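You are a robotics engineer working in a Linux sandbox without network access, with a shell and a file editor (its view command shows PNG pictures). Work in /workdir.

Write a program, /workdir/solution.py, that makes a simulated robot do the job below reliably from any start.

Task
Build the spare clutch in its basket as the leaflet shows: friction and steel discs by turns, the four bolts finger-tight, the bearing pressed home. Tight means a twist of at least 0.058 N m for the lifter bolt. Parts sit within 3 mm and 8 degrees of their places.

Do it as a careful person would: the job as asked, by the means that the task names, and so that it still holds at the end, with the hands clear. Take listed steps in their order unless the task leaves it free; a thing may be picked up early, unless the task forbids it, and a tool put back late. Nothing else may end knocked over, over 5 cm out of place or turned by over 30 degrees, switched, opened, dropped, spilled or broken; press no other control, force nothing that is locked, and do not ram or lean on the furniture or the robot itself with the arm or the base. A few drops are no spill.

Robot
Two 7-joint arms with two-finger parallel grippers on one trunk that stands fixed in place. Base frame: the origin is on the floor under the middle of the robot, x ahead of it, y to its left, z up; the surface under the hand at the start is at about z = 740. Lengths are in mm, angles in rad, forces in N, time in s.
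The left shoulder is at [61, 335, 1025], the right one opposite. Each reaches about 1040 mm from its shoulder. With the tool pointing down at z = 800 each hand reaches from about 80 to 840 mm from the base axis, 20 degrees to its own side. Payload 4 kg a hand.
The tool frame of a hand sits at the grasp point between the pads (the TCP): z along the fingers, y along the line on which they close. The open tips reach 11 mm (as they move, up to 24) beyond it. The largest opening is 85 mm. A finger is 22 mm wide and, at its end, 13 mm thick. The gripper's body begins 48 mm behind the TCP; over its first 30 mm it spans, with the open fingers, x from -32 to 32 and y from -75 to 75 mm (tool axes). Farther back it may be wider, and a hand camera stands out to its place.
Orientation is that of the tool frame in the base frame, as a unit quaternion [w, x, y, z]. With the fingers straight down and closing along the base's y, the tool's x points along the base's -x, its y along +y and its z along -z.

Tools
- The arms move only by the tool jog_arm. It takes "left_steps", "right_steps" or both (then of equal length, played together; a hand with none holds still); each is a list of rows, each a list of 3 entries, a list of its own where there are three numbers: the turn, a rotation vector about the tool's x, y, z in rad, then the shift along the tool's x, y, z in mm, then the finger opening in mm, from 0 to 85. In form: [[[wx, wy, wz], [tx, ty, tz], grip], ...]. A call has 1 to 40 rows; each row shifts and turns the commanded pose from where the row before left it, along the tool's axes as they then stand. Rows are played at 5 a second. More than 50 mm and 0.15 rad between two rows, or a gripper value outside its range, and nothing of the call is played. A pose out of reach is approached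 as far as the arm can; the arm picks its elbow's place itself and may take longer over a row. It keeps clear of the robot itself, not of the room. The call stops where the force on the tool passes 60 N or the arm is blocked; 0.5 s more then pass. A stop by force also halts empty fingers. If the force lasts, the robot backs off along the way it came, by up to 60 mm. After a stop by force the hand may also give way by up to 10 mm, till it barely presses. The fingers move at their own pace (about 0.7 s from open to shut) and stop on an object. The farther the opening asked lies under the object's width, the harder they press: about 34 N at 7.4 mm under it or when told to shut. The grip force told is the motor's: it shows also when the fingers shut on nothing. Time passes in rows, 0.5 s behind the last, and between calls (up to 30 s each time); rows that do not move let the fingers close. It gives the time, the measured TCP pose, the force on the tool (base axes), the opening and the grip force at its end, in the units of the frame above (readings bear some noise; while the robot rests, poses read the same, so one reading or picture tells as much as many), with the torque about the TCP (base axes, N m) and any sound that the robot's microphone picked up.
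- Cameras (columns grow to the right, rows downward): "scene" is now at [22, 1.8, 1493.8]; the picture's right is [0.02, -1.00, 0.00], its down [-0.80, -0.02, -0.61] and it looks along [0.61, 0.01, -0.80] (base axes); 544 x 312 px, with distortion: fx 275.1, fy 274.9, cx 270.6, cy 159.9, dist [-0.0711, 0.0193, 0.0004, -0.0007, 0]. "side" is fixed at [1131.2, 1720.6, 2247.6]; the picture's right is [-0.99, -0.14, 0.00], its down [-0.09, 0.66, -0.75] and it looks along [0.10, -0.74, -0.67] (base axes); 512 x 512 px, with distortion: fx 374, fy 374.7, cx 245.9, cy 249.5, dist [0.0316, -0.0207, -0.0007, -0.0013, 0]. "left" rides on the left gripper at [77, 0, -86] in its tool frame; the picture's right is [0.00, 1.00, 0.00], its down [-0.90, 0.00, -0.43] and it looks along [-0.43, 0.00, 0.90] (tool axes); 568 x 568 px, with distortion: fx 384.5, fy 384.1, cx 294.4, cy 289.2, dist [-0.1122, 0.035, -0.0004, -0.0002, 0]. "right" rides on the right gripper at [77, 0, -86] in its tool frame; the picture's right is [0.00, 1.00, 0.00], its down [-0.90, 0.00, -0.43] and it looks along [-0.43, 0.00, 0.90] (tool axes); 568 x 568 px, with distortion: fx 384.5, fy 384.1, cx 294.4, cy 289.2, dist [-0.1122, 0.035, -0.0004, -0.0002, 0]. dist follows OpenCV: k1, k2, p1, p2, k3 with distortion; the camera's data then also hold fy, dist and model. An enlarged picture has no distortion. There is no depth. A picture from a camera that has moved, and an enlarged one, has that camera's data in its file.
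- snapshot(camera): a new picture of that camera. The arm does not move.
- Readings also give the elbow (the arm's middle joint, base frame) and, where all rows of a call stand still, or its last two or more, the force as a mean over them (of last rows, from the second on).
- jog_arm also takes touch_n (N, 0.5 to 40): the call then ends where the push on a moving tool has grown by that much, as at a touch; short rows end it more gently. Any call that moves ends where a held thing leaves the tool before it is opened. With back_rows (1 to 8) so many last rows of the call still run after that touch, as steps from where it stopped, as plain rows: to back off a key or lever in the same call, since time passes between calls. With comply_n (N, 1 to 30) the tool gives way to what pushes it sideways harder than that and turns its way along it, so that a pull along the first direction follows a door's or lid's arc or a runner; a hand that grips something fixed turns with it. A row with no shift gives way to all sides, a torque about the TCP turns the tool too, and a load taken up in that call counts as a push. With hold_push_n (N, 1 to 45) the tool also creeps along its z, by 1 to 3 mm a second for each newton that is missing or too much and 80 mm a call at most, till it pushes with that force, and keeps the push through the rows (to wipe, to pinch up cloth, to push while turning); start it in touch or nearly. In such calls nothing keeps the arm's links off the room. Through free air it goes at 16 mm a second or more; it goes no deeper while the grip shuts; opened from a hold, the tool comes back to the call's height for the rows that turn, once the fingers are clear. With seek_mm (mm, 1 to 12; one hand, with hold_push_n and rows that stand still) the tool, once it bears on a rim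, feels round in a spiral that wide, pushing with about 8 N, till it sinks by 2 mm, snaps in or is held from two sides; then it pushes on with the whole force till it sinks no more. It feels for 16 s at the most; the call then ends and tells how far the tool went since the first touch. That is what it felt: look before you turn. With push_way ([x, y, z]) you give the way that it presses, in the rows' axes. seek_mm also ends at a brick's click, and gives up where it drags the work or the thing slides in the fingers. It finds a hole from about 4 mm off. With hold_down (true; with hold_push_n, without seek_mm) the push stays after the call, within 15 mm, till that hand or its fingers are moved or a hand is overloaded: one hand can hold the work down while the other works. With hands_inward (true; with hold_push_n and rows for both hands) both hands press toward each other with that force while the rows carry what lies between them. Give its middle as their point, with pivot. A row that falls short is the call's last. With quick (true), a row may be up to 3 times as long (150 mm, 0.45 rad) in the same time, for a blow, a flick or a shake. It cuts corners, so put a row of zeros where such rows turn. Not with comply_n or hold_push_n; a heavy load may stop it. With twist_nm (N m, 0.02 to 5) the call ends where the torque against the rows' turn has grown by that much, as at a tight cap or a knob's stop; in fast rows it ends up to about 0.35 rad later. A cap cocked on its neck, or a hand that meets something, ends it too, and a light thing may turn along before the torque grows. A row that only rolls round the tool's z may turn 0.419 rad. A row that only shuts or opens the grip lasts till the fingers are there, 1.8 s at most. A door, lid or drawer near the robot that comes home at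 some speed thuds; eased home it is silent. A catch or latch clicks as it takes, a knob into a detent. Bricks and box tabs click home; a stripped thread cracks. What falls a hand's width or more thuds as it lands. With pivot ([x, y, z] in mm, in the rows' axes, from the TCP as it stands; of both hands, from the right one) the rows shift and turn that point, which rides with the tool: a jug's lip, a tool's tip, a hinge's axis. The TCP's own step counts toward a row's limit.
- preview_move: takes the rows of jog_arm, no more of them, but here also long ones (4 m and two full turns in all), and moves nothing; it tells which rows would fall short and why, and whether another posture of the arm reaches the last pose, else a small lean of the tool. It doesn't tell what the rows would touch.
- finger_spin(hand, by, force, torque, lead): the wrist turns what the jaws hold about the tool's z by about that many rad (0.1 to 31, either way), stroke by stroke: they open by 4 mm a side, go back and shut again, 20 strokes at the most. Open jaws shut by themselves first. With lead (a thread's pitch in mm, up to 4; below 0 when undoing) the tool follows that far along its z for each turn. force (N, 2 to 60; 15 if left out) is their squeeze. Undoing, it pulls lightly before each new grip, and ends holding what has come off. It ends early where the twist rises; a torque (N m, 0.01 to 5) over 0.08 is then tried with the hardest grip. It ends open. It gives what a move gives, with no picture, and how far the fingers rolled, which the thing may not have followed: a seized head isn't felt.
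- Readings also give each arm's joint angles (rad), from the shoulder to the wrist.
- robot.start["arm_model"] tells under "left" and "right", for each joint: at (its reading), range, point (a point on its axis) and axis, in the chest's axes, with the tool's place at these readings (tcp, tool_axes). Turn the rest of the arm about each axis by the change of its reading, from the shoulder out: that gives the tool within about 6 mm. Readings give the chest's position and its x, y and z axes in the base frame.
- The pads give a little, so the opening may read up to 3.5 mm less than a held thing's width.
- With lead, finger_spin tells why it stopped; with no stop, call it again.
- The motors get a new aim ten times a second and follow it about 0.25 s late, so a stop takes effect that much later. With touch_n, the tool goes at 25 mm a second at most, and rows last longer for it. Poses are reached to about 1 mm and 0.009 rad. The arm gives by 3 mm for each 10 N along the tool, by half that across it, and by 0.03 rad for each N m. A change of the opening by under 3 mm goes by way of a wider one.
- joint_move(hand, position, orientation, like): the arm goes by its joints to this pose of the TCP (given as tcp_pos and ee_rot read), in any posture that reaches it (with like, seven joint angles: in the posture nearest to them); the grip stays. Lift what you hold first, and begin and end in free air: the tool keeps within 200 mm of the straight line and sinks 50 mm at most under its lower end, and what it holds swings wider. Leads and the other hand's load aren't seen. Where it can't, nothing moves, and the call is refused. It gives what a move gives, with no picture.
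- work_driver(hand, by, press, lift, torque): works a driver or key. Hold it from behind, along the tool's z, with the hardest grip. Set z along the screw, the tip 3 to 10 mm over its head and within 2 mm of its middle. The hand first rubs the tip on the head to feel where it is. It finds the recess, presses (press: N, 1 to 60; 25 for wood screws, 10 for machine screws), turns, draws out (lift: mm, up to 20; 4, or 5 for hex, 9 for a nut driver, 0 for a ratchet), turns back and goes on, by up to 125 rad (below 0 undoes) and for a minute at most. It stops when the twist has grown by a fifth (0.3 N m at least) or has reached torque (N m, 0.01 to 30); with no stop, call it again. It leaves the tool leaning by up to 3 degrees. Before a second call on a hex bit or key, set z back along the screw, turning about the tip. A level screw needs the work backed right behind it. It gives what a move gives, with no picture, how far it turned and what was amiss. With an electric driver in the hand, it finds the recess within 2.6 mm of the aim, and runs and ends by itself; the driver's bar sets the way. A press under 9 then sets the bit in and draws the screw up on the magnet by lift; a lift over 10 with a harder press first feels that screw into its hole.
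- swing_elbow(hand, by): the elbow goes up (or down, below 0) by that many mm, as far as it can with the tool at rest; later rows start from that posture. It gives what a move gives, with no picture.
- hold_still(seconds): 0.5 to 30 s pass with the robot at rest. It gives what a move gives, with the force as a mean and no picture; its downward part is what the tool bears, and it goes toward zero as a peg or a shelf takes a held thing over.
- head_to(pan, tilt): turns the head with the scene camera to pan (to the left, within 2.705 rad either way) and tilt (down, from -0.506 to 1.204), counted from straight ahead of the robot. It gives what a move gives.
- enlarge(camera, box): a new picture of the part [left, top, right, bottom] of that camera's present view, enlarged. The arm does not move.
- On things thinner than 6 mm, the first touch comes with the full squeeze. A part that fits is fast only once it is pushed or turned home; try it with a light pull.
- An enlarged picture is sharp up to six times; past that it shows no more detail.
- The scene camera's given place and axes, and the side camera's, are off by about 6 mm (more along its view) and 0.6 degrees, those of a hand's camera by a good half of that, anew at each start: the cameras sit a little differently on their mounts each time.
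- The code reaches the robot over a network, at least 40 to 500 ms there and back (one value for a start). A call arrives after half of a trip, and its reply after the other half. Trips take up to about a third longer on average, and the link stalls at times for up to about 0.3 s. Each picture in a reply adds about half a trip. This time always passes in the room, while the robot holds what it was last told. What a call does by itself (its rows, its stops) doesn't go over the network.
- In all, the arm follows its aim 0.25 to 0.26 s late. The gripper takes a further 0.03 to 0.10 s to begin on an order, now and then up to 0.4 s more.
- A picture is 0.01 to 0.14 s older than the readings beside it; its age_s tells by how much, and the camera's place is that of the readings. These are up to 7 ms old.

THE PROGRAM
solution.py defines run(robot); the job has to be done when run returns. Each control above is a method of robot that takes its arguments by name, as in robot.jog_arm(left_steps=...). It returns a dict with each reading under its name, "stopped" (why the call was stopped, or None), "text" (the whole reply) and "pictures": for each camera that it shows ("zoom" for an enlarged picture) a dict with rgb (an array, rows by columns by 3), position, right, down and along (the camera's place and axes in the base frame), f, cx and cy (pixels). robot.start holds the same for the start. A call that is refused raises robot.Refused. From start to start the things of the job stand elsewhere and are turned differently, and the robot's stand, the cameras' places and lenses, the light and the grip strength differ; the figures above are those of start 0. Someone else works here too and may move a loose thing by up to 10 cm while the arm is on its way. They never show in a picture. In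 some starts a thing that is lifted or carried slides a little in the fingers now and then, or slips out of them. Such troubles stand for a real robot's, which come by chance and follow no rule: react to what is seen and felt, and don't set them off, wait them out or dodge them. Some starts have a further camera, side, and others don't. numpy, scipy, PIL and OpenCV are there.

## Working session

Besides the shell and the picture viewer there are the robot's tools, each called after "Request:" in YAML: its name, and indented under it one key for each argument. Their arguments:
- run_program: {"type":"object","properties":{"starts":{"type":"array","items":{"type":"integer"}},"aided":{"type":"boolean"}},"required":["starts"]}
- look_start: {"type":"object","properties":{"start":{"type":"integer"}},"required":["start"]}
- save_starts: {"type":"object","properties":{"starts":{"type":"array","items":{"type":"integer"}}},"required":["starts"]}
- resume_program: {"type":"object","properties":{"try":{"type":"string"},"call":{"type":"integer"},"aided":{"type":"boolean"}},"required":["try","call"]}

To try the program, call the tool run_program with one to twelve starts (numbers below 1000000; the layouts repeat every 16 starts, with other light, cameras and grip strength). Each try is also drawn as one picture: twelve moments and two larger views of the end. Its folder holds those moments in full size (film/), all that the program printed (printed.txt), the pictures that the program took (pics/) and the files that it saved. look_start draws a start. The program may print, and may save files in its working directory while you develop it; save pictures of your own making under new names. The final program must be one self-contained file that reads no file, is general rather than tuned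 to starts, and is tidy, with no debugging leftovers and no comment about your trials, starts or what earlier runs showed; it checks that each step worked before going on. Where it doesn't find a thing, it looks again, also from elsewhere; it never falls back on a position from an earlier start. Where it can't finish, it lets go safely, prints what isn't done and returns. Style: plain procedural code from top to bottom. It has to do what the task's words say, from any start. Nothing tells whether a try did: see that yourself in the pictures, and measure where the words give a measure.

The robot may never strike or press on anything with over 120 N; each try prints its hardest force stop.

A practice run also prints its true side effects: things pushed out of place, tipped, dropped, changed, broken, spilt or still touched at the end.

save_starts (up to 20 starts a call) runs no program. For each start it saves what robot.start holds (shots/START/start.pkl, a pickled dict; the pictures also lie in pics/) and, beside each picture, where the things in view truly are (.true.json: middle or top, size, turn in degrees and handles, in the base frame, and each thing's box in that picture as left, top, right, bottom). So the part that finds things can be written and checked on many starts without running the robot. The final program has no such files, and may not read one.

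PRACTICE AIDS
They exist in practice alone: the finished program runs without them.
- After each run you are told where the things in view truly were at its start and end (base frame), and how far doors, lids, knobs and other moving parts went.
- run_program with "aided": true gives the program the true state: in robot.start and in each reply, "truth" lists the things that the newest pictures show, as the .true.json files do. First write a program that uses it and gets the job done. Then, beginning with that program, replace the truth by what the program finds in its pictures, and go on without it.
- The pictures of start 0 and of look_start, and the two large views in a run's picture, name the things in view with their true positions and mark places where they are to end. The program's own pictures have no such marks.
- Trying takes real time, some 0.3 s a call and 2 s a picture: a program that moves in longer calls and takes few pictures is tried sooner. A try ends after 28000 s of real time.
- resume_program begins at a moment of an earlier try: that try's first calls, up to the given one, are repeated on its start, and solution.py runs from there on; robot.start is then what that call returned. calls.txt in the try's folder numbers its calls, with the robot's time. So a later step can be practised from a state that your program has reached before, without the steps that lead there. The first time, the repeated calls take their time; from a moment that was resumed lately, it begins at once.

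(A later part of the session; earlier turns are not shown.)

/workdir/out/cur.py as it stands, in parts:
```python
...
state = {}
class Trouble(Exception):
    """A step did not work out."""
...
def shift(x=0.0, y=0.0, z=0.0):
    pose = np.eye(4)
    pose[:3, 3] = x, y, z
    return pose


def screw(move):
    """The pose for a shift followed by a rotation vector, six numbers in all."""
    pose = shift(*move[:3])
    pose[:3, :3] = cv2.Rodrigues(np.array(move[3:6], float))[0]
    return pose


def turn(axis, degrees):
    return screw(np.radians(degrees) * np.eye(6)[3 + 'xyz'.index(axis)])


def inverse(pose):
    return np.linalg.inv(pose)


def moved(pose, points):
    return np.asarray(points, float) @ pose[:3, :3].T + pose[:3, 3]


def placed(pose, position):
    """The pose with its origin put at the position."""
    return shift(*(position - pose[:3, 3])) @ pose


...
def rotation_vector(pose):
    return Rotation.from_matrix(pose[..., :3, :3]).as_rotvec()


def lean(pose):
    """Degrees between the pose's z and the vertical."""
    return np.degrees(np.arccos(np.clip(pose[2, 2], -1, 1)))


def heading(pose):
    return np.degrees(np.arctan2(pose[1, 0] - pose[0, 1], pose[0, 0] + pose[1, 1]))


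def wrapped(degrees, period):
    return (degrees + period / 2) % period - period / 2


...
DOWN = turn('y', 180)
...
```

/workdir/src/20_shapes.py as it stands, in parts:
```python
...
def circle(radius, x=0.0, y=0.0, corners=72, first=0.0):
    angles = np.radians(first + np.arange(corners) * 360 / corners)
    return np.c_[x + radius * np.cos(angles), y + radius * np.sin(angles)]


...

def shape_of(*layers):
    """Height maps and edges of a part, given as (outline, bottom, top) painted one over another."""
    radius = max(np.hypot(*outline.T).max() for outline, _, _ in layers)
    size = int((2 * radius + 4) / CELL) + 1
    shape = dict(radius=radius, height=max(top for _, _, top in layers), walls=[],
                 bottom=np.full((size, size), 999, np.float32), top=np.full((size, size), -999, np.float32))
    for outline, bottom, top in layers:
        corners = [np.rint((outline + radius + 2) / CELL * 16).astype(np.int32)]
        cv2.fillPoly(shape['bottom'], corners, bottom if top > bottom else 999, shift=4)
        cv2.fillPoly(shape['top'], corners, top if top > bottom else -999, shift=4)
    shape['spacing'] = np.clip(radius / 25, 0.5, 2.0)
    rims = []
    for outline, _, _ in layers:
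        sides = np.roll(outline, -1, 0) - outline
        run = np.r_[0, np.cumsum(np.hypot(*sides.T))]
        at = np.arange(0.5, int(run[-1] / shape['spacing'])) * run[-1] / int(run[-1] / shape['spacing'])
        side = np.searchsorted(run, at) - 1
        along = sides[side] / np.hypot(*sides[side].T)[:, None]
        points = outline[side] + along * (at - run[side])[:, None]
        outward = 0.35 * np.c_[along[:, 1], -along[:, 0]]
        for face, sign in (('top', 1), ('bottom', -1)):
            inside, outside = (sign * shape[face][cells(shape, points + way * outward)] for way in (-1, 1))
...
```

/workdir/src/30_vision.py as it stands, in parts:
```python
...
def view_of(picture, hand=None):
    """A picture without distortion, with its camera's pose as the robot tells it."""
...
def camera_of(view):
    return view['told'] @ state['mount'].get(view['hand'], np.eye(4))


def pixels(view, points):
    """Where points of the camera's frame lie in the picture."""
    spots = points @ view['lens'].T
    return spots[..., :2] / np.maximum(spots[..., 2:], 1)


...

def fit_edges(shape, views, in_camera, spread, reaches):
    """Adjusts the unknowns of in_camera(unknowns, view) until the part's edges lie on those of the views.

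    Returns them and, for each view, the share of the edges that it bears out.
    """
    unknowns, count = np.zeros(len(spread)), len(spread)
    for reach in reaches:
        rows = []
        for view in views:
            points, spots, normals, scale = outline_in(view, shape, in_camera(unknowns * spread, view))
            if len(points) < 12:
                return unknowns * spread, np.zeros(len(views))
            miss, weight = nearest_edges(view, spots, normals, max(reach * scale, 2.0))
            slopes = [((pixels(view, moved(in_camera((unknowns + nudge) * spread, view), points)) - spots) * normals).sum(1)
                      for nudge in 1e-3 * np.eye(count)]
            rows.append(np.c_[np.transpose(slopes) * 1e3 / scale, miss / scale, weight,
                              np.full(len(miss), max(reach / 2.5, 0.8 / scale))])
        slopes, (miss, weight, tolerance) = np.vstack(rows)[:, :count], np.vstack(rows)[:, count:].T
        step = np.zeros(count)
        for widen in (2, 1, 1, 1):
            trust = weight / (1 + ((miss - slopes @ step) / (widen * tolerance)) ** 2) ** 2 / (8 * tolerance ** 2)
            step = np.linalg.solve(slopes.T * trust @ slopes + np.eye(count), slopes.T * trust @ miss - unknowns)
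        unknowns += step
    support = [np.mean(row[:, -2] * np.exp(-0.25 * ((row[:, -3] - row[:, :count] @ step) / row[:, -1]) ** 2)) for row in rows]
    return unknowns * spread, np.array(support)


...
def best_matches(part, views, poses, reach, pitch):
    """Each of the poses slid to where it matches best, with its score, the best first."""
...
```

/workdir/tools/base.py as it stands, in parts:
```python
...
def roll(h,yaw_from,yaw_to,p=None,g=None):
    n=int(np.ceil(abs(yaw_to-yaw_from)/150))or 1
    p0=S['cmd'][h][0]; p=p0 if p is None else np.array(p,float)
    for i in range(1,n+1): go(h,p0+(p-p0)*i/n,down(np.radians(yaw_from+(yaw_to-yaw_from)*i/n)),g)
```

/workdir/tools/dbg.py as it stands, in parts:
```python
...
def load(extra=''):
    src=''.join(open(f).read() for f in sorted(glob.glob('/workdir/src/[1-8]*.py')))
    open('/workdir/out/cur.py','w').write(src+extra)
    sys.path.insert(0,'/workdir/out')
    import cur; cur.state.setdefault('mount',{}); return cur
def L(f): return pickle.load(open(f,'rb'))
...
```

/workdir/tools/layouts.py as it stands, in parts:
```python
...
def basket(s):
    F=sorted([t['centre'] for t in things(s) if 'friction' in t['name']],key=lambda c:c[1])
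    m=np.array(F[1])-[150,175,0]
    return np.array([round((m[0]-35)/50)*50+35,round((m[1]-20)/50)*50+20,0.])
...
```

View /workdir/out/a.png

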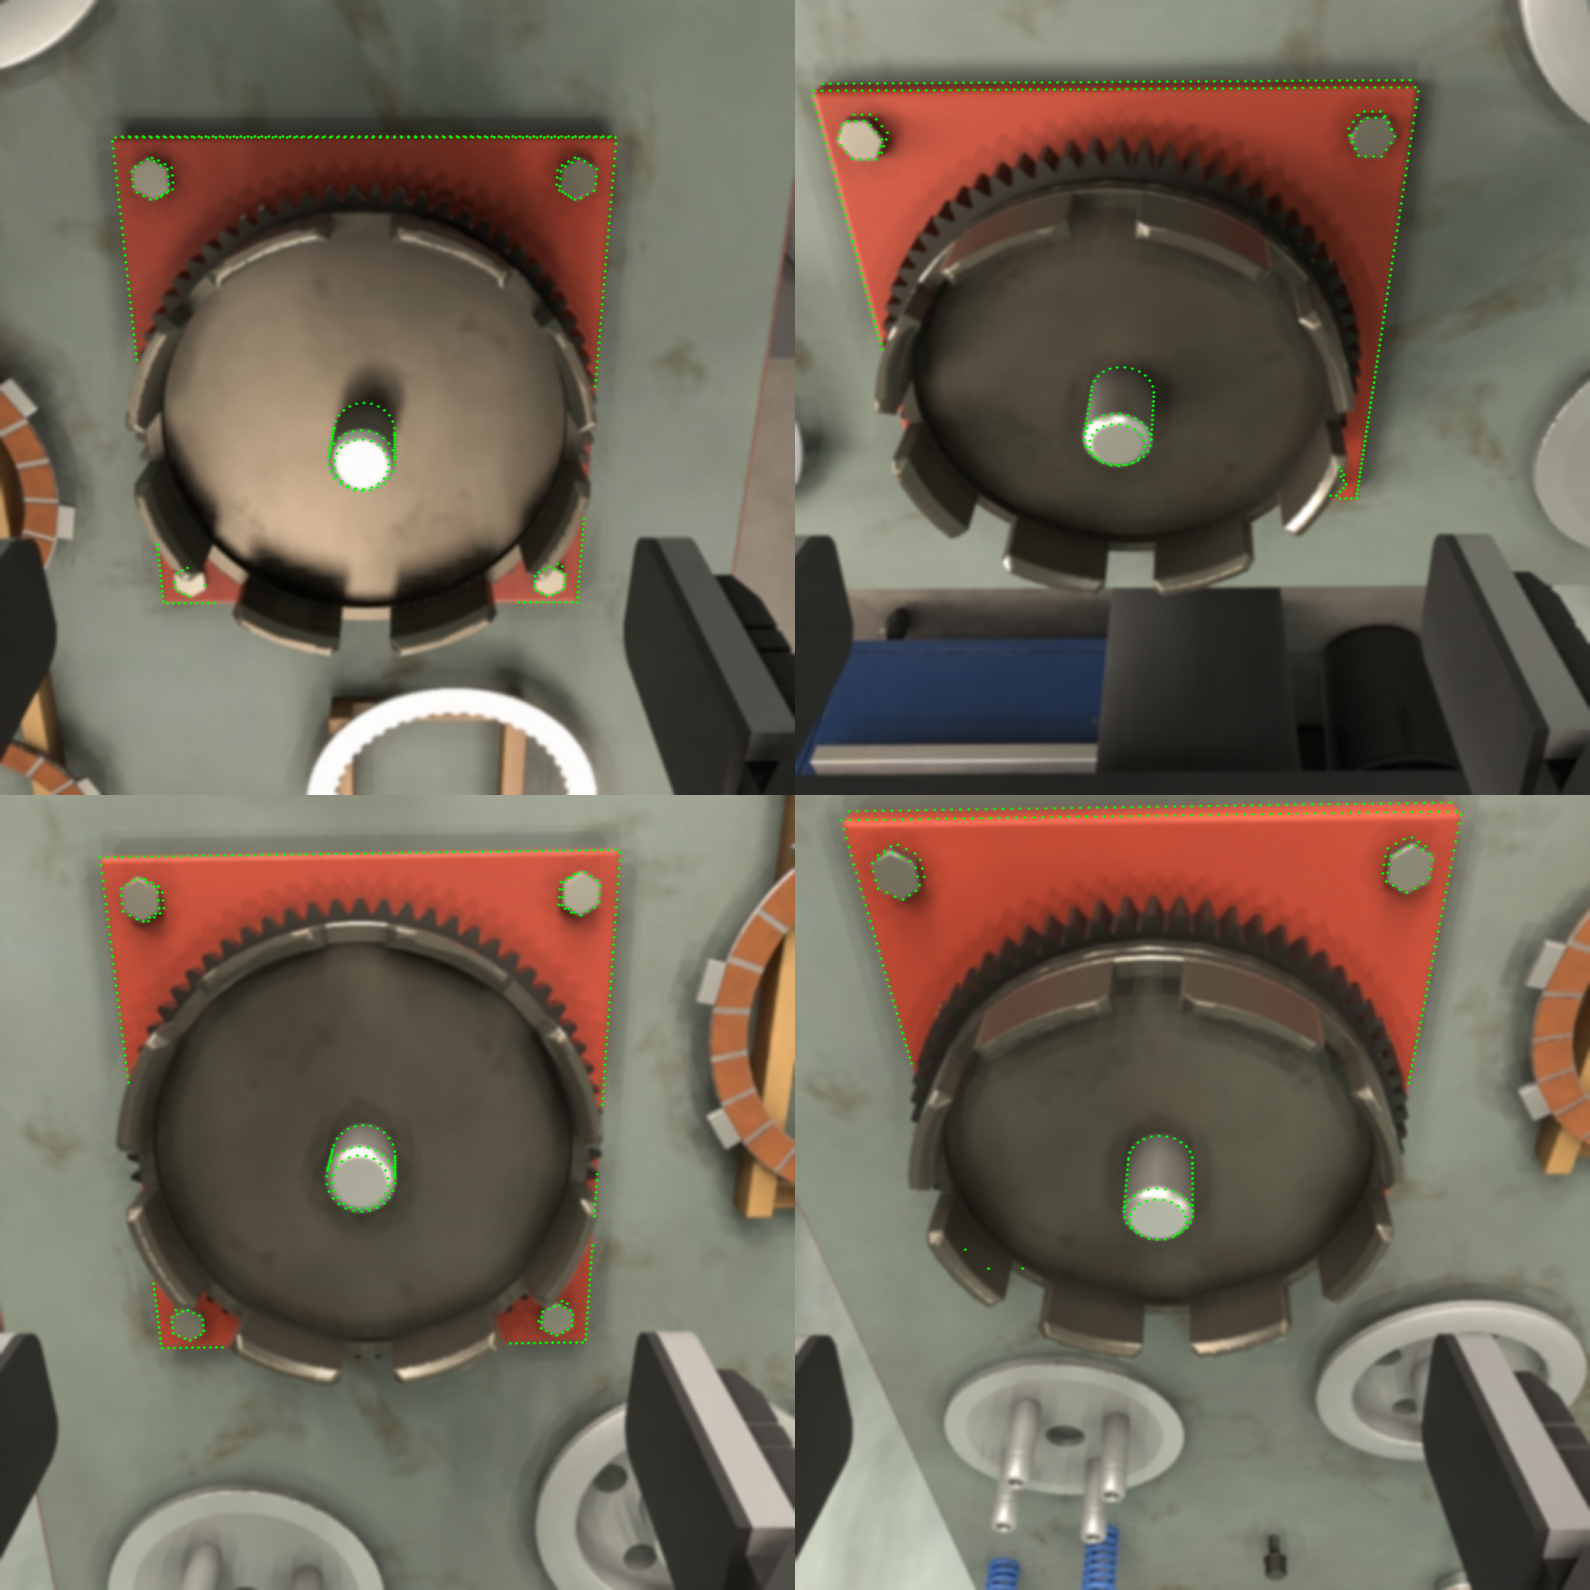

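```bash
cd /workdir && python - <<'E'
s=open('src/20_shapes.py').read()
s=s.replace('''def shape_of(*layers):
    """Height maps and edges of a part, given as (outline, bottom, top) painted one over another."""
''','''def shape_of(*layers, dull=()):
    """Height maps and edges of a part, given as (outline, bottom, top) painted one over another.

    The layers whose numbers are in dull hide what is behind them but show no edges to rely on.
    """
''')
s=s.replace("    for outline, _, _ in layers:\n        sides","    for outline in [layer[0] for number, layer in enumerate(layers) if number not in dull]:\n        sides")
open('src/20_shapes.py','w').write(s)
E
cat > src/25_parts.py <<'E'

def ring(radii, levels, corners=36):
    return np.vstack([np.c_[circle(radius, corners=corners), np.full(corners, level)]
                      for radius in radii for level in levels])


POSTS = circle(27, corners=4, first=45)
RED, ORANGE, SEAL, GOLD, BLUE = (1, -0.27), (1, -0.02), (1, -0.17), (1, 0.34), (-1, 0.0)
BASE = np.array([[70, -75], [70, 75], [-70, 75], [-70, -75]])
BASKET = dict(
    tint=RED, paint=np.array([[x, y, 6] for x in range(-66, 67, 6) for y in range(-72, 73, 6) if np.hypot(x, y) > 72]),
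    shape=shape_of((BASE, 0, 6), (circle(66), 0, 30), (circle(60), 0, 60), (circle(52), 0, 38),
                   (circle(8.25), 0, 57.5), (circle(6.7), 0, 59.5),
                   *[(circle(5.7, x, y, 6, 30), 0, 10.7) for x in (-59, 59) for y in (-64, 64)], dull=(1, 2, 3)))

E
cat > src/40_arm.py <<'E'

# ---------------------------------------------------------------- the arms

def call(control, **arguments):
    reply = getattr(state['robot'], control)(**arguments)
    state['now'].update(reply)
    return reply


def tool_pose(hand):
    pose = shift(*state['now'][hand + '_tcp_pos'])
    pose[:3, :3] = Rotation.from_quat(np.roll(state['now'][hand + '_ee_rot'], -1)).as_matrix()
    return pose


def opening_of(hand):
    return float(np.clip(state['now'][hand + '_grip_width'], 0, 85))


def angles_of(hand):
    return np.array(state['now'][hand + '_joint angles'])


def tip_reach(opening):
    """How far the fingertips stand out beyond the TCP."""
    return np.sqrt(57 ** 2 - (opening / 2 - 6) ** 2) - 33


def arm_at(hand, angles):
    """Tool poses, joint places and joint axes for rows of joint angles."""
    model = state['robot'].start.get('arm_model', state.get('model'))[hand]
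    pose = np.tile(state['chest'], (len(angles), 1, 1))
    places, axes = [], []
    for axis, point, at, angle in zip(model['axis'], model['point'], model['at'], angles.T):
        axis = np.array(axis) / np.linalg.norm(axis)
        places.append(pose[:, :3, :3] @ point + pose[:, :3, 3])
        axes.append(pose[:, :3, :3] @ axis)
        joint = np.tile(np.eye(4), (len(angles), 1, 1))
        joint[:, :3, :3] = Rotation.from_rotvec(np.outer(angle - at, axis)).as_matrix()
        joint[:, :3, 3] = point - joint[:, :3, :3] @ point
        pose = pose @ joint
    tool = shift(*model['tcp'])
    tool[:3, :3] = Rotation.from_matrix(np.transpose(model['tool_axes'])).as_matrix()
    return pose @ tool, np.stack(places, 1), np.stack(axes, 1)


def postures(hand, goals):
    """Joint angles, elbow straight up, for each tool pose, and whether they reach it with some room to spare."""
    goals = np.reshape(goals, (-1, 4, 4))
    _, places, axes = arm_at(hand, np.zeros((1, 7)))
    outward = goals[:, :3, 3] - 310 * goals[:, :3, 2] - places[0, 0]
    angles = np.tile([0, 0.7, 0, 1.3, 0, 1.1, 0], (len(goals), 1))
    angles[:, 0] = np.sign(axes[0, 0, 2]) * np.arctan2(outward[:, 1], outward[:, 0])
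    tools, _, axes = arm_at(hand, angles)
    offset = np.linalg.inv(tools) @ goals
    angles[:, 6] = np.sign(axes[0, 6] @ tools[0, :3, 2]) * np.arctan2(offset[:, 1, 0] - offset[:, 0, 1],
                                                                     offset[:, 0, 0] + offset[:, 1, 1])
    for _ in range(18):
        tools, places, axes = arm_at(hand, angles)
        error = np.c_[goals[:, :3, 3] - tools[:, :3, 3], 300 * rotation_vector(goals @ np.linalg.inv(tools))]
        slopes = np.dstack([np.cross(axes, tools[:, None, :3, 3] - places), 300 * axes])
        slopes[:, 2] = 0
        step = np.linalg.solve(slopes @ slopes.transpose(0, 2, 1) + 100 * np.eye(7), slopes @ error[..., None])[..., 0]
        angles += step / np.maximum(1, np.abs(step).max(1, keepdims=True) / 0.4)
    angles = np.radians(wrapped(np.degrees(angles), 360))
    limits = np.array(state['model'][hand]['range']) + [0.1, -0.1]
    limits[3, 0] = 0.45
    return angles, (np.linalg.norm(error, axis=1) < 1) & ((angles > limits[:, 0]) & (angles < limits[:, 1])).all(1)


def hand_balls(opening):
    """Balls (x, y, z, radius in the tool frame) that fill the hand; the big ones include a margin."""
    half, tip = opening / 2, tip_reach(opening)
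    balls = [(x, side * (half + y), tip - z, 2) for side in (-1, 1) for x in (-9, -3, 3, 9) for y in (2, 6.5, 11)
             for z in (2, 12, 24)]
    balls += [(0, side * y, z, radius) for side in (-1, 1)
              for y, z, radius in ((half + 12, tip - 48, 20), (48, -52, 26), (45, -82, 28))]
    balls += [(85, 0, -95, 30), (-45, 0, -100, 28), (-45, 0, -122, 28), (0, 0, -85, 42)]
    return np.array(balls + [(0, 0, z, 54) for z in (-135, -190, -250, -310)])


def block(pose, x, y, top):
    """An obstacle: a box over these ranges of the pose's x and y, from its z = 0 up to top."""
    return inverse(pose @ shift(np.mean(x), np.mean(y))), np.array([np.ptp(x), np.ptp(y)]) / 2, 0, 0, top


def tube(pose, inner, outer, top):
    """An obstacle: a tube round the pose's z."""
    return inverse(pose), np.zeros(2), inner, outer, top


def clearances(tools, balls, obstacles):
    """For each tool pose, the gap between the balls that ride with it and each obstacle."""
    centres = balls[:, :3] @ tools[:, :3, :3].transpose(0, 2, 1) + tools[:, None, :3, 3]
    gaps = []
    for into, half, inner, outer, top in obstacles:
        points = moved(into, centres)
        beyond = np.abs(points[..., :2]) - half
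        flat = np.linalg.norm(np.maximum(beyond, 0), axis=2) + np.minimum(beyond.max(2), 0)
        across = np.maximum(flat - outer, inner - flat if inner else -np.inf)
        along = np.maximum(points[..., 2] - top, -points[..., 2])
        gap = np.hypot(np.maximum(across, 0), np.maximum(along, 0)) + np.minimum(np.maximum(across, along), 0)
        gaps.append((gap - balls[:, 3]).min(1))
    return np.transpose(gaps)


def surroundings():
    """The wall beside the bench, the partition behind it and the leaflet that leans there."""
    bench = state['bench']
    return [block(bench, (-900, 900), (-900, -585), 1500), block(bench, (450, 900), (-900, 900), 700),
            block(bench @ shift(243) @ turn('y', 29), (0, 150), (-215, 215), 305)]


def airspace():
    """What a hand keeps out of on its way: the surroundings, the layer of loose parts and the clutch."""
    bench = state['bench']
    return surroundings() + [block(bench @ shift(z=-100), (-900, 900), (-900, 900), 142),
                             tube(bench, 0, 66, 60), tube(bench, 0, 38, state['built'])]


def jog(hand, goal=None, opening=None, pace=30, **guards):
    """Moves the tool on a straight line, or works the fingers.  Returns why it was stopped, if it was."""
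    start = state['aim'][hand]
    goal = start if goal is None else goal
    state['grip'][hand] = state['grip'][hand] if opening is None else float(np.clip(opening, 0, 85))
    way, turning = goal[:3, 3] - start[:3, 3], rotation_vector(inverse(start) @ goal)
    count = int(np.clip(np.ceil(max(np.linalg.norm(way) / pace, np.linalg.norm(turning) / 0.06)), 1, 40))
    rows = [[(turning / count).tolist(), (way / count @ (start @ screw([0, 0, 0, *turning * k / count]))[:3, :3]).tolist(),
             state['grip'][hand]] for k in range(count)]
    stopped = call('jog_arm', **{hand + '_steps': rows}, **guards)['stopped']
    astray = np.linalg.norm(tool_pose(hand)[:3, 3] - goal[:3, 3]) > 5
    state['aim'][hand] = tool_pose(hand) if stopped or astray else goal
    return stopped


def swing(hand, goal, angles):
    """Moves the tool to the goal by the joints, which end near these angles."""
    quaternion = np.roll(Rotation.from_matrix(goal[:3, :3]).as_quat(), 1)
    try:
        stopped = call('joint_move', hand=hand, position=goal[:3, 3].tolist(), orientation=quaternion.tolist(),
                       like=angles.tolist())['stopped']
    except state['robot'].Refused as refusal:
        raise Trouble(f'the {hand} arm cannot go there: {refusal}')
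    state['aim'][hand] = tool_pose(hand) if stopped else goal
    if stopped:
        raise Trouble(f'the {hand} arm was stopped on its way: {stopped}')


def settle(hand, goal, within=0.4):
    """Brings the tool, free of any contact, to the goal as closely as asked."""
    for attempt in range(7):
        error = tool_pose(hand)[:3, 3] - goal[:3, 3]
        twist = np.linalg.norm(rotation_vector(inverse(goal) @ tool_pose(hand)))
        if np.linalg.norm(error * [1, 1, 0.5]) + 15 * twist < within + 0.1 * attempt:
            return
        swing(hand, goal, angles_of(hand))


def lifted(pose, height):
    return shift(z=height) @ pose


def load_balls(hand):
    """The hand's balls, with a ring of them round the foot of what it holds."""
    balls = hand_balls(opening_of(hand))
    if hand in state['held']:
        part, in_hand = state['held'][hand]
        rim = moved(in_hand, ring([part['shape']['radius']], [0, part['shape']['height']], 12))
        balls = np.vstack([balls, np.c_[rim, np.full(len(rim), 3)]])
    return balls


def route_gap(hand, stops, balls):
    """The least gap to the airspace's bounds on the way through these postures."""
    path = np.vstack([np.linspace(start, end, 16) for start, end in zip(stops, stops[1:])])
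    tools, places, _ = arm_at(hand, path)
    elbows = np.array([shift(*place) for place in places[:, 3]])
    return min(clearances(tools, balls, airspace()).min(), clearances(elbows, np.array([[0, 0, 0, 60]]), airspace()).min())


def above_all(pose, balls):
    """The pose raised, if need be, until the balls clear the loose parts and the clutch."""
    tools = np.array([lifted(pose, height) for height in range(0, 160, 4)])
    return tools[np.argmax(clearances(tools, balls, airspace()[3:]).min(1) > 10)]


def travel(hand, goal):
    """Takes the tool up out of the parts, across by a clear route and down to the goal."""
    if state['active'] != hand:
        park(state['active'])
        state['active'] = hand
    balls = load_balls(hand)
    start, end = above_all(state['aim'][hand], balls), above_all(goal, balls)
    if not np.allclose(start, state['aim'][hand]):
        jog(hand, start)
    middle = (start[:3, 3] + end[:3, 3]) / 2
    routes = [[]] + [[lifted(end, height)] for height in (20, 45)] + [[lifted(start, height)] for height in (30, 60)]
    routes += [[placed(pose, middle + away)] for away in ([0, 0, 40], [-60, 40, 60], [-120, 90, 110]) for pose in (start, end)]
    routes += [[shift(-60, 60, 70) @ start, shift(-60, 60, 70) @ end]]
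    angles, reached = postures(hand, [end] + [pose for route in routes for pose in route])
    if not reached[0]:
        raise Trouble(f'the {hand} arm does not reach')
    wanted = min(5, clearances(np.array([start, end]), balls, airspace()).min() - 2)
    first = 1
    for route in routes:
        stops = [*angles[first:first + len(route)], angles[0]]
        if reached[first:first + len(route)].all() and route_gap(hand, [angles_of(hand)] + stops, balls) > wanted:
            for pose, posture in zip(route + [end], stops):
                swing(hand, pose, posture)
            break
        first += len(route)
    else:
        raise Trouble(f'no clear way for the {hand} arm')
    if not np.allclose(end, goal) and jog(hand, goal, pace=6, touch_n=6):
        raise Trouble('something is in the way')


def park(hand):
    """Takes the hand back beside its own shoulder, well above the bench."""
    side = 1 if hand == 'left' else -1
    state['active'] = hand
    spots = [shift(330, 20 + side * 350, state['bench'][2, 3] + 230) @ turn('z', yaw) @ DOWN for yaw in range(0, 360, 30)]
    travel(hand, spots[np.argmin(efforts(hand, spots, load_balls(hand), airspace()))])


def efforts(hand, goals, balls, obstacles, since=None):
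    """What each tool pose costs in joint travel, stretch and nearness to obstacles; inf where it cannot be had."""
    angles, reached = postures(hand, goals)
    gaps = clearances(np.array(goals), balls, obstacles)
    cost = 3 * np.abs(angles - (angles_of(hand) if since is None else since)).max(1)
    cost += 20 * np.maximum(0.7 - angles[:, 3], 0) + (np.maximum(4 - gaps, 0) ** 2).sum(1)
    return np.where(reached & (gaps.min(1) > -1.2), cost, np.inf)

E
cat > src/50_look.py <<'E'

# ---------------------------------------------------------------- looking

EYE = shift(77, 0, -86) @ turn('y', -25.46) @ turn('z', 90)


def picture_of(hand, point, radius):
    """An enlarged view of a ball from the hand's camera, with the fingers masked out."""
    tool, whole = tool_pose(hand), state['whole'][hand]
    x, y, depth = moved(inverse(tool @ EYE @ state['mount'].get(hand, np.eye(4))), point)
    squeeze = 1 + whole['dist'][0] * min((x * x + y * y) / depth ** 2, 1)
    size = np.array(whole['rgb'].shape[1::-1])
    half = np.clip(radius * whole['f'] / depth, size[0] / 12, size.min() / 2)
    middle = np.clip(np.array([x, y]) / depth * squeeze * whole['f'] + [whole['cx'], whole['cy']], half, size - half)
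    reply = call('enlarge', camera=hand, box=[int(edge) for edge in (*(middle - half), *(middle + half))])
    view = view_of(reply['pictures']['zoom'], hand)
    view['tool'], view['opening'] = tool_pose(hand), opening_of(hand)
    mask_fingers(view)
    return view


def mask_fingers(view):
    half, tip, grow = view['opening'] / 2, tip_reach(view['opening']), 0.8 if view['hand'] in state['mount'] else 8
    view['clear'][:] = 1
    for side in (-1, 1):
        for wide, inner, outer, low, high in ((11, half, half + 7.5, tip, tip - 38), (11, half + 5, half + 13.5, tip - 6, tip - 38),
                                              (20, half - 2, half + 45, tip - 38, -60)):
            corners = [(x, side * y, z) for x in (-wide - grow, wide + grow) for y in (inner - grow, outer + grow)
                       for z in (low + grow, high)]
            spots = pixels(view, moved(inverse(camera_of(view)) @ view['tool'], corners))
            cv2.fillConvexPoly(view['clear'], cv2.convexHull(np.rint(spots).astype(np.int32)), 0)


def viewpoint(point, distance, yaw, tilt):
    """The tool pose that has the point at this distance in the part of its picture that the fingers leave free."""
    tool = turn('z', yaw) @ DOWN @ turn('y', tilt)
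    return placed(tool, point - moved(tool @ EYE @ turn('x', 13), [0, 0, distance]))


def look(hand, point, radius, distance, unlike=(), slant=12):
    """Takes the hand's camera to where it sees the point at about this slant, from another side than the views in unlike."""
    poses = [viewpoint(point, distance, yaw, tilt) for yaw in range(0, 360, 15) for tilt in range(-50, 31, 10)]
    sights = np.array([(pose @ EYE)[:3, 3] - point for pose in poses]) / distance
    cost = efforts(hand, poses, hand_balls(opening_of(hand)) + [0, 0, 0, 12], airspace())
    cost += 0.4 * np.abs(np.degrees(np.arccos(sights[:, 2])) - slant) + [0.1 * (180 - lean(pose)) for pose in poses]
    for view in unlike:
        sight = camera_of(view)[:3, 3] - point
        cost += 30 * np.exp(-((sights - sight / np.linalg.norm(sight)) ** 2).sum(1) / 0.3 ** 2)
        cost += [6 * pose[:3, 0] @ view['tool'][:3, 0] for pose in poses]
    if not np.isfinite(cost.min()):
        raise Trouble(f'the {hand} camera cannot be brought there')
    travel(hand, poses[np.argmin(cost)])
    return picture_of(hand, point, radius)


def find_basket(views, level):
    """The likeliest pose of the basket on a table at this level, and its score."""
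    matches = []
    for x in range(300, 800, 140):
        for y in range(-280, 281, 140):
            for view in views:
                poses = [shift(x, y, level) @ turn('z', yaw) for yaw in (-12, 0, 12)]
                matches.append(best_matches(BASKET, [view], poses, 75, 3)[0])
    return max(matches, key=lambda match: match[0])


def solve_mount(hand, views):
    """Finds how the hand's camera sits on its mount, and where the basket is, from views of it from all sides."""
    guess, spread = state['bench'], np.array([5, 5, 7, 0.01, 0.01, 0.01, 20, 20, 10, 0.1])
    state['mount'].pop(hand, None)
    starts = [guess @ shift(z=z) @ turn('z', yaw) for z in (-12, -6, 0, 6, 12) for yaw in range(-8, 9, 4)]
    seen = [inverse(view['told']) @ best_matches(BASKET, [view], starts, 35, 1.5)[0][1] for view in views]
    marks = ring([90], [6], 4)

    def bench_at(unknowns):
        return guess @ screw([*unknowns[6:9], 0, 0, unknowns[9]])

    def in_camera(unknowns, view):
        return inverse(view['told'] @ screw(unknowns)) @ bench_at(unknowns)

    def misses(unknowns):
        return np.r_[unknowns, np.ravel([pixels(view, moved(in_camera(unknowns * spread, view), marks))
                                         - pixels(view, moved(pose, marks)) for view, pose in zip(views, seen)]) / 4]

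    rough = spread * least_squares(misses, np.zeros(10), loss='soft_l1').x
    unknowns, support = fit_edges(BASKET['shape'], views, in_camera, spread, (4, 4, 3, 2, 1.5, 1, 0.7, 0.5, 0.5), rough)
    return screw(unknowns), bench_at(unknowns), support.min()

E
python - <<'E'
s=open('/workdir/src/30_vision.py').read()
s=s.replace("def fit_edges(shape, views, in_camera, spread, reaches):","def fit_edges(shape, views, in_camera, spread, reaches, start=0):")
s=s.replace("unknowns, count = np.zeros(len(spread)), len(spread)","unknowns, count = start / spread, len(spread)")
open('/workdir/src/30_vision.py','w').write(s)
s=open('/workdir/src/40_arm.py').read()
s=s.replace("model = state['robot'].start.get('arm_model', state.get('model'))[hand]","model = state['model'][hand]")
open('/workdir/src/40_arm.py','w').write(s)
E
cat > /tmp/t4.py <<'E'
import sys,time; sys.path.insert(0,'/workdir/tools')
from dbg import *
from layouts import basket
m=load(); from cur import *
print(EYE)
for s in range(16):
    st=L(f'/workdir/shots/{s}/start.pkl'); t=time.time()
    out=[]
    for c in ('scene','left','right'):
        sc,P=find_basket([view_of(st['pictures'][c])],740); out.append('%s %.2f %s %d'%(c,sc,P[:2,3]-basket(s)[:2],heading(P)))
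    print(s,out,round(time.time()-t,1))
state.update(model=st['arm_model'],chest=shift(*st['chest position']),now=st)
G=[shift(x,-200,780)@turn('z',y)@DOWN@turn('y',t) for x in (300,600,800,900) for y in range(0,360,15) for t in (-45,-20,0,20,45)]
t=time.time(); q,ok=postures('right',G); print(time.time()-t); print(ok.reshape(4,24,5).transpose(0,2,1).astype(int))
E
python /tmp/t4.py
```

```text
[[  0.    -0.9   -0.43  77.  ]
 [  1.     0.     0.     0.  ]
 [  0.    -0.43   0.9  -86.  ]
 [  0.     0.     0.     1.  ]]
0 ['scene 0.88 [ 6. -5.] 0', 'left 1.01 [  3. -11.] 0', 'right 0.60 [ 0. -5.] 0'] 2.6
1 ['scene 0.89 [ 4. 13.] 0', 'left 0.90 [ 1. -4.] 0', 'right 0.38 [-210. -356.] 0'] 2.5
2 ['scene 0.88 [-4.  4.] 0', 'left 0.91 [ 5. -4.] 0', 'right 0.43 [ 312. -141.] 0'] 2.4
3 ['scene 0.80 [12.  7.] 0', 'left 0.87 [-3.  1.] 0', 'right 0.56 [ 0. -5.] 0'] 2.2
4 ['scene 0.89 [3. 7.] 0', 'left 1.00 [ 0. -2.] 0', 'right 0.46 [ 3. -8.] 0'] 2.3
5 ['scene 0.83 [3. 1.] 0', 'left 0.97 [ 3. -7.] 0', 'right 0.34 [  -9. -332.] 0'] 2.1
6 ['scene 0.83 [-5.  0.] 0', 'left 0.98 [7. 0.] 0', 'right 0.70 [1. 3.] 0'] 2.2
7 ['scene 0.75 [9. 1.] 0', 'left 0.95 [ 6. -2.] 0', 'right 0.34 [  21. -324.] 0'] 2.3
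8 ['scene 0.80 [16.  4.] 0', 'left 0.87 [-1. -4.] 0', 'right 0.40 [ -55. -329.] 0'] 1.8
9 ['scene 0.86 [2. 1.] 0', 'left 0.96 [-7.  7.] 0', 'right 0.48 [318. -73.] 12'] 2.2
10 ['scene 0.89 [7. 1.] 0', 'left 0.43 [-5.  4.] 0', 'right 0.50 [ 305. -141.] 0'] 2.1
11 ['scene 0.83 [ 0. 13.] 0', 'left 0.95 [-3.  7.] 0', 'right 0.30 [ 268. -177.] 12'] 2.0
12 ['scene 0.87 [-3.  6.] 0', 'left 0.93 [6. 0.] 0', 'right 0.29 [  -3. -319.] 0'] 1.9
13 ['scene 0.84 [0. 4.] 0', 'left 0.94 [  3. -10.] 0', 'right 0.31 [-199. -362.] 0'] 2.3
14 ['scene 0.75 [  6. -11.] 0', 'left 0.94 [ 3. -2.] 0', 'right 0.28 [   3. -327.] 0'] 2.7
15 ['scene 0.79 [-6. -5.] 0', 'left 0.97 [-6. -4.] 0', 'right 0.39 [-3.  4.] 0'] 2.5
0.09483909606933594
[[[0 0 0 0 0 0 0 1 1 1 1 1 1 1 1 1 1 1 1 1 1 1 0 0]
  [0 0 0 0 0 0 0 0 1 1 1 1 1 1 1 1 1 1 1 1 1 0 0 0]
  [1 1 0 1 1 1 1 1 1 1 1 1 1 1 1 1 1 1 1 1 1 1 1 1]
  [1 0 0 0 1 1 1 1 1 0 0 0 0 0 0 0 0 0 0 0 1 1 1 1]
  [0 0 0 0 0 1 1 1 0 0 0 0 0 0 0 0 0 0 0 0 0 1 1 0]]

 [[1 0 1 1 1 1 1 1 1 1 0 0 0 0 0 0 0 1 1 1 1 1 1 1]
  [1 0 1 1 1 1 1 1 1 1 1 1 1 1 1 1 1 1 1 1 1 1 1 1]
  [1 0 1 1 1 1 1 1 1 1 1 1 1 1 1 1 1 1 1 1 1 1 1 1]
  [0 0 1 1 1 1 1 1 1 1 1 1 1 1 1 1 1 1 1 1 1 1 1 1]
  [0 0 0 0 0 1 1 1 1 1 1 1 0 1 0 1 1 1 1 1 1 1 0 0]]

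 [[1 1 1 1 1 1 0 0 0 0 0 0 0 0 0 0 0 0 0 0 1 1 1 1]
  [1 0 1 1 1 1 0 0 0 0 0 0 0 0 0 0 0 0 0 0 0 1 1 1]
  [0 0 0 0 0 0 0 0 0 0 0 0 0 0 0 0 0 0 0 0 0 0 0 0]
  [0 0 0 0 0 0 0 0 0 1 1 1 1 1 1 1 1 1 0 0 0 0 0 0]
  [0 0 0 0 0 0 0 0 1 1 1 1 1 1 1 1 1 1 0 0 0 0 0 0]]

 [[1 1 1 1 0 0 0 0 0 0 0 0 0 0 0 0 0 0 0 0 0 0 1 1]
  [0 0 0 0 0 0 0 0 0 0 0 0 0 0 0 0 0 0 0 0 0 0 0 0]
  [0 0 0 0 0 0 0 0 0 0 0 0 0 0 0 0 0 0 0 0 0 0 0 0]
  [0 0 0 0 0 0 0 0 0 0 0 0 0 0 0 0 0 0 0 0 0 0 0 0]
  [0 0 0 0 0 0 0 0 0 0 1 1 1 1 1 1 0 0 0 0 0 0 0 0]]]
```

```bash
cd /workdir && sed -i 's/for tilt in range(-50, 31, 10)\]/for tilt in range(-40, 51, 10)]/' src/50_look.py && cat > src/60_job.py <<'E'

def begin(robot):
    start = robot.start
    chest = shift(*start['chest position'])
    chest[:3, :3] = Rotation.from_matrix(np.transpose(start['chest axes'])).as_matrix()
    state.update(robot=robot, now=dict(start), model=start['arm_model'], chest=chest, whole=start['pictures'],
                 mount={}, held={}, things=[], built=60, active='right')
    state['aim'] = {hand: tool_pose(hand) for hand in HANDS}
    state['grip'] = {hand: opening_of(hand) for hand in HANDS}
    score, state['bench'] = find_basket([view_of(start['pictures'][camera]) for camera in ('scene',) + HANDS], 740)

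E
cat > tools/devtail.py <<'E'

# ================= development only
import pickle as _pk, time as _tm, traceback as _tb
np.set_printoptions(precision=2,suppress=True,linewidth=200)
_LOG=open('log.txt','w'); _N=[0,0]; TRUTH={}
def log(*a): print(*a,file=_LOG,flush=True)
def ps(P): return '(%.1f %.1f %.1f h%.1f l%.1f)'%(*P[:3,3],heading(P) if P[2,2]>0 else heading(P@DOWN),min(lean(P),180-lean(P)))
_call=call
def call(control,**a):
    _N[0]+=1
    try: r=_call(control,**a)
    except Exception as e:
        log(_N[0],control,'EXC',e); raise
    h=a.get('hand') or a.get('camera') or ('left' if 'left_steps' in a else 'right')
    if h in HANDS and control!='enlarge':
        e=''
        if control=='joint_move': e=' e%s'%(np.array(r[h+'_tcp_pos'])-a['position']).round(1)+(' DQ%.2f'%np.abs(angles_of(h)-a['like']).max() if np.abs(angles_of(h)-a['like']).max()>0.1 else '')
        log('  %d %.0f %s %s %s w%.1f/%.0f F%s%s %s %s %s'%(_N[0],r['time_s'],{'jog_arm':'jog','joint_move':'jm'}.get(control,control),h[0],ps(tool_pose(h)),r[h+'_grip_width'],r[h+'_grasp_force'],np.array(r[h+'_force']).round(0).astype(int),e,(r['stopped'] or '')[:110].split(';')[0],r.get('heard') or '',('rolled %s/%s'%(r.get('fingers rolled'),r.get('strokes'))) if control=='finger_spin' else ''))
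    T=r.get('truth')
    if T: TRUTH['last']=T['things'] if isinstance(T,dict) else T
    if 'pictures' in r and r['pictures']: TRUTH['pic']=r['pictures']
    return r
_picture_of=picture_of
def picture_of(hand,point,radius):
    v=_picture_of(hand,point,radius); _N[1]+=1; v['n']=_N[1]
    p=dict(TRUTH['pic']['zoom']); rgb=p.pop('rgb'); cv2.imwrite('v%03d.png'%_N[1],rgb[:,:,::-1])
    _pk.dump(dict(pic=p,hand=hand,tool=v['tool'],opening=v['opening'],point=point,radius=radius,truth=TRUTH.get('last'),mount=dict(state['mount']),bench=state['bench'],tag=TRUTH.get('tag'),held=state['held'].get(hand,(0,None))[1]),open('v%03d.pkl'%_N[1],'wb'))
    log('  %d pic v%03d %s'%(_N[0],_N[1],TRUTH.get('tag') or '')); return v
E
cat > tools/collect.py <<'E'
def run(robot):
    begin(robot); allt={}
    def note():
        for t in TRUTH.get('last') or []: allt[(t['name'],tuple(t['centre']))]=t
    try:
        for hand in HANDS:
            views=[]; TRUTH['tag']='cal'
            for dist,slant in ((260,12),(260,35),(340,12),(260,35),(240,25)):
                views.append(look(hand,moved(state['bench'],[0,0,15]),115,dist,views,slant)); note()
                if len(views)>=3:
                    t=_tm.process_time(); mo,b,s=solve_mount(hand,views); log('cal',hand,len(views),mo[:3,3],np.degrees(rotation_vector(mo)),ps(b),s,_tm.process_time()-t)
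            state['mount'][hand]=mo; state['bench']=b
            TRUTH['tag']='survey'
            for x,y in ([(-10,40),(150,80),(150,310),(-10,270)] if hand=='left' else [(5,-190),(5,-430),(270,-430),(270,-210)]):
                try: look(hand,moved(b,[x,y,10]),155,380); note()
                except Trouble as e: log('trouble',e)
            for t in sorted(allt.values(),key=lambda t:t['centre'][1]):
                if ('disc' in t['name'])!=(hand=='left') or 'leaf' in t['name']: continue
                TRUTH['tag']=(t['name'],t['centre'],t['yaw'],t['tilt'],t['foot_top_z'])
                try:
                    P=np.array(t['centre']); rad=max(t['size'])/2+15
                    v=look(hand,P,rad,215,slant=20)
                    look(hand,P,rad,195,[v],slant=30)
                except Trouble as e: log('trouble',e)
        park('right')
    except Exception: log(_tb.format_exc())
    log('END',state['now'].get('hardest press of base, trunk or arm so far'),_tm.process_time())
E
cat > tools/build.sh <<'E'
#!/bin/sh
cd /workdir; cat src/[1-8]*.py "$@" > solution.py; python -m py_compile solution.py
E
chmod +x tools/build.sh; tools/build.sh tools/devtail.py tools/collect.py
```

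```text
(no output)
```

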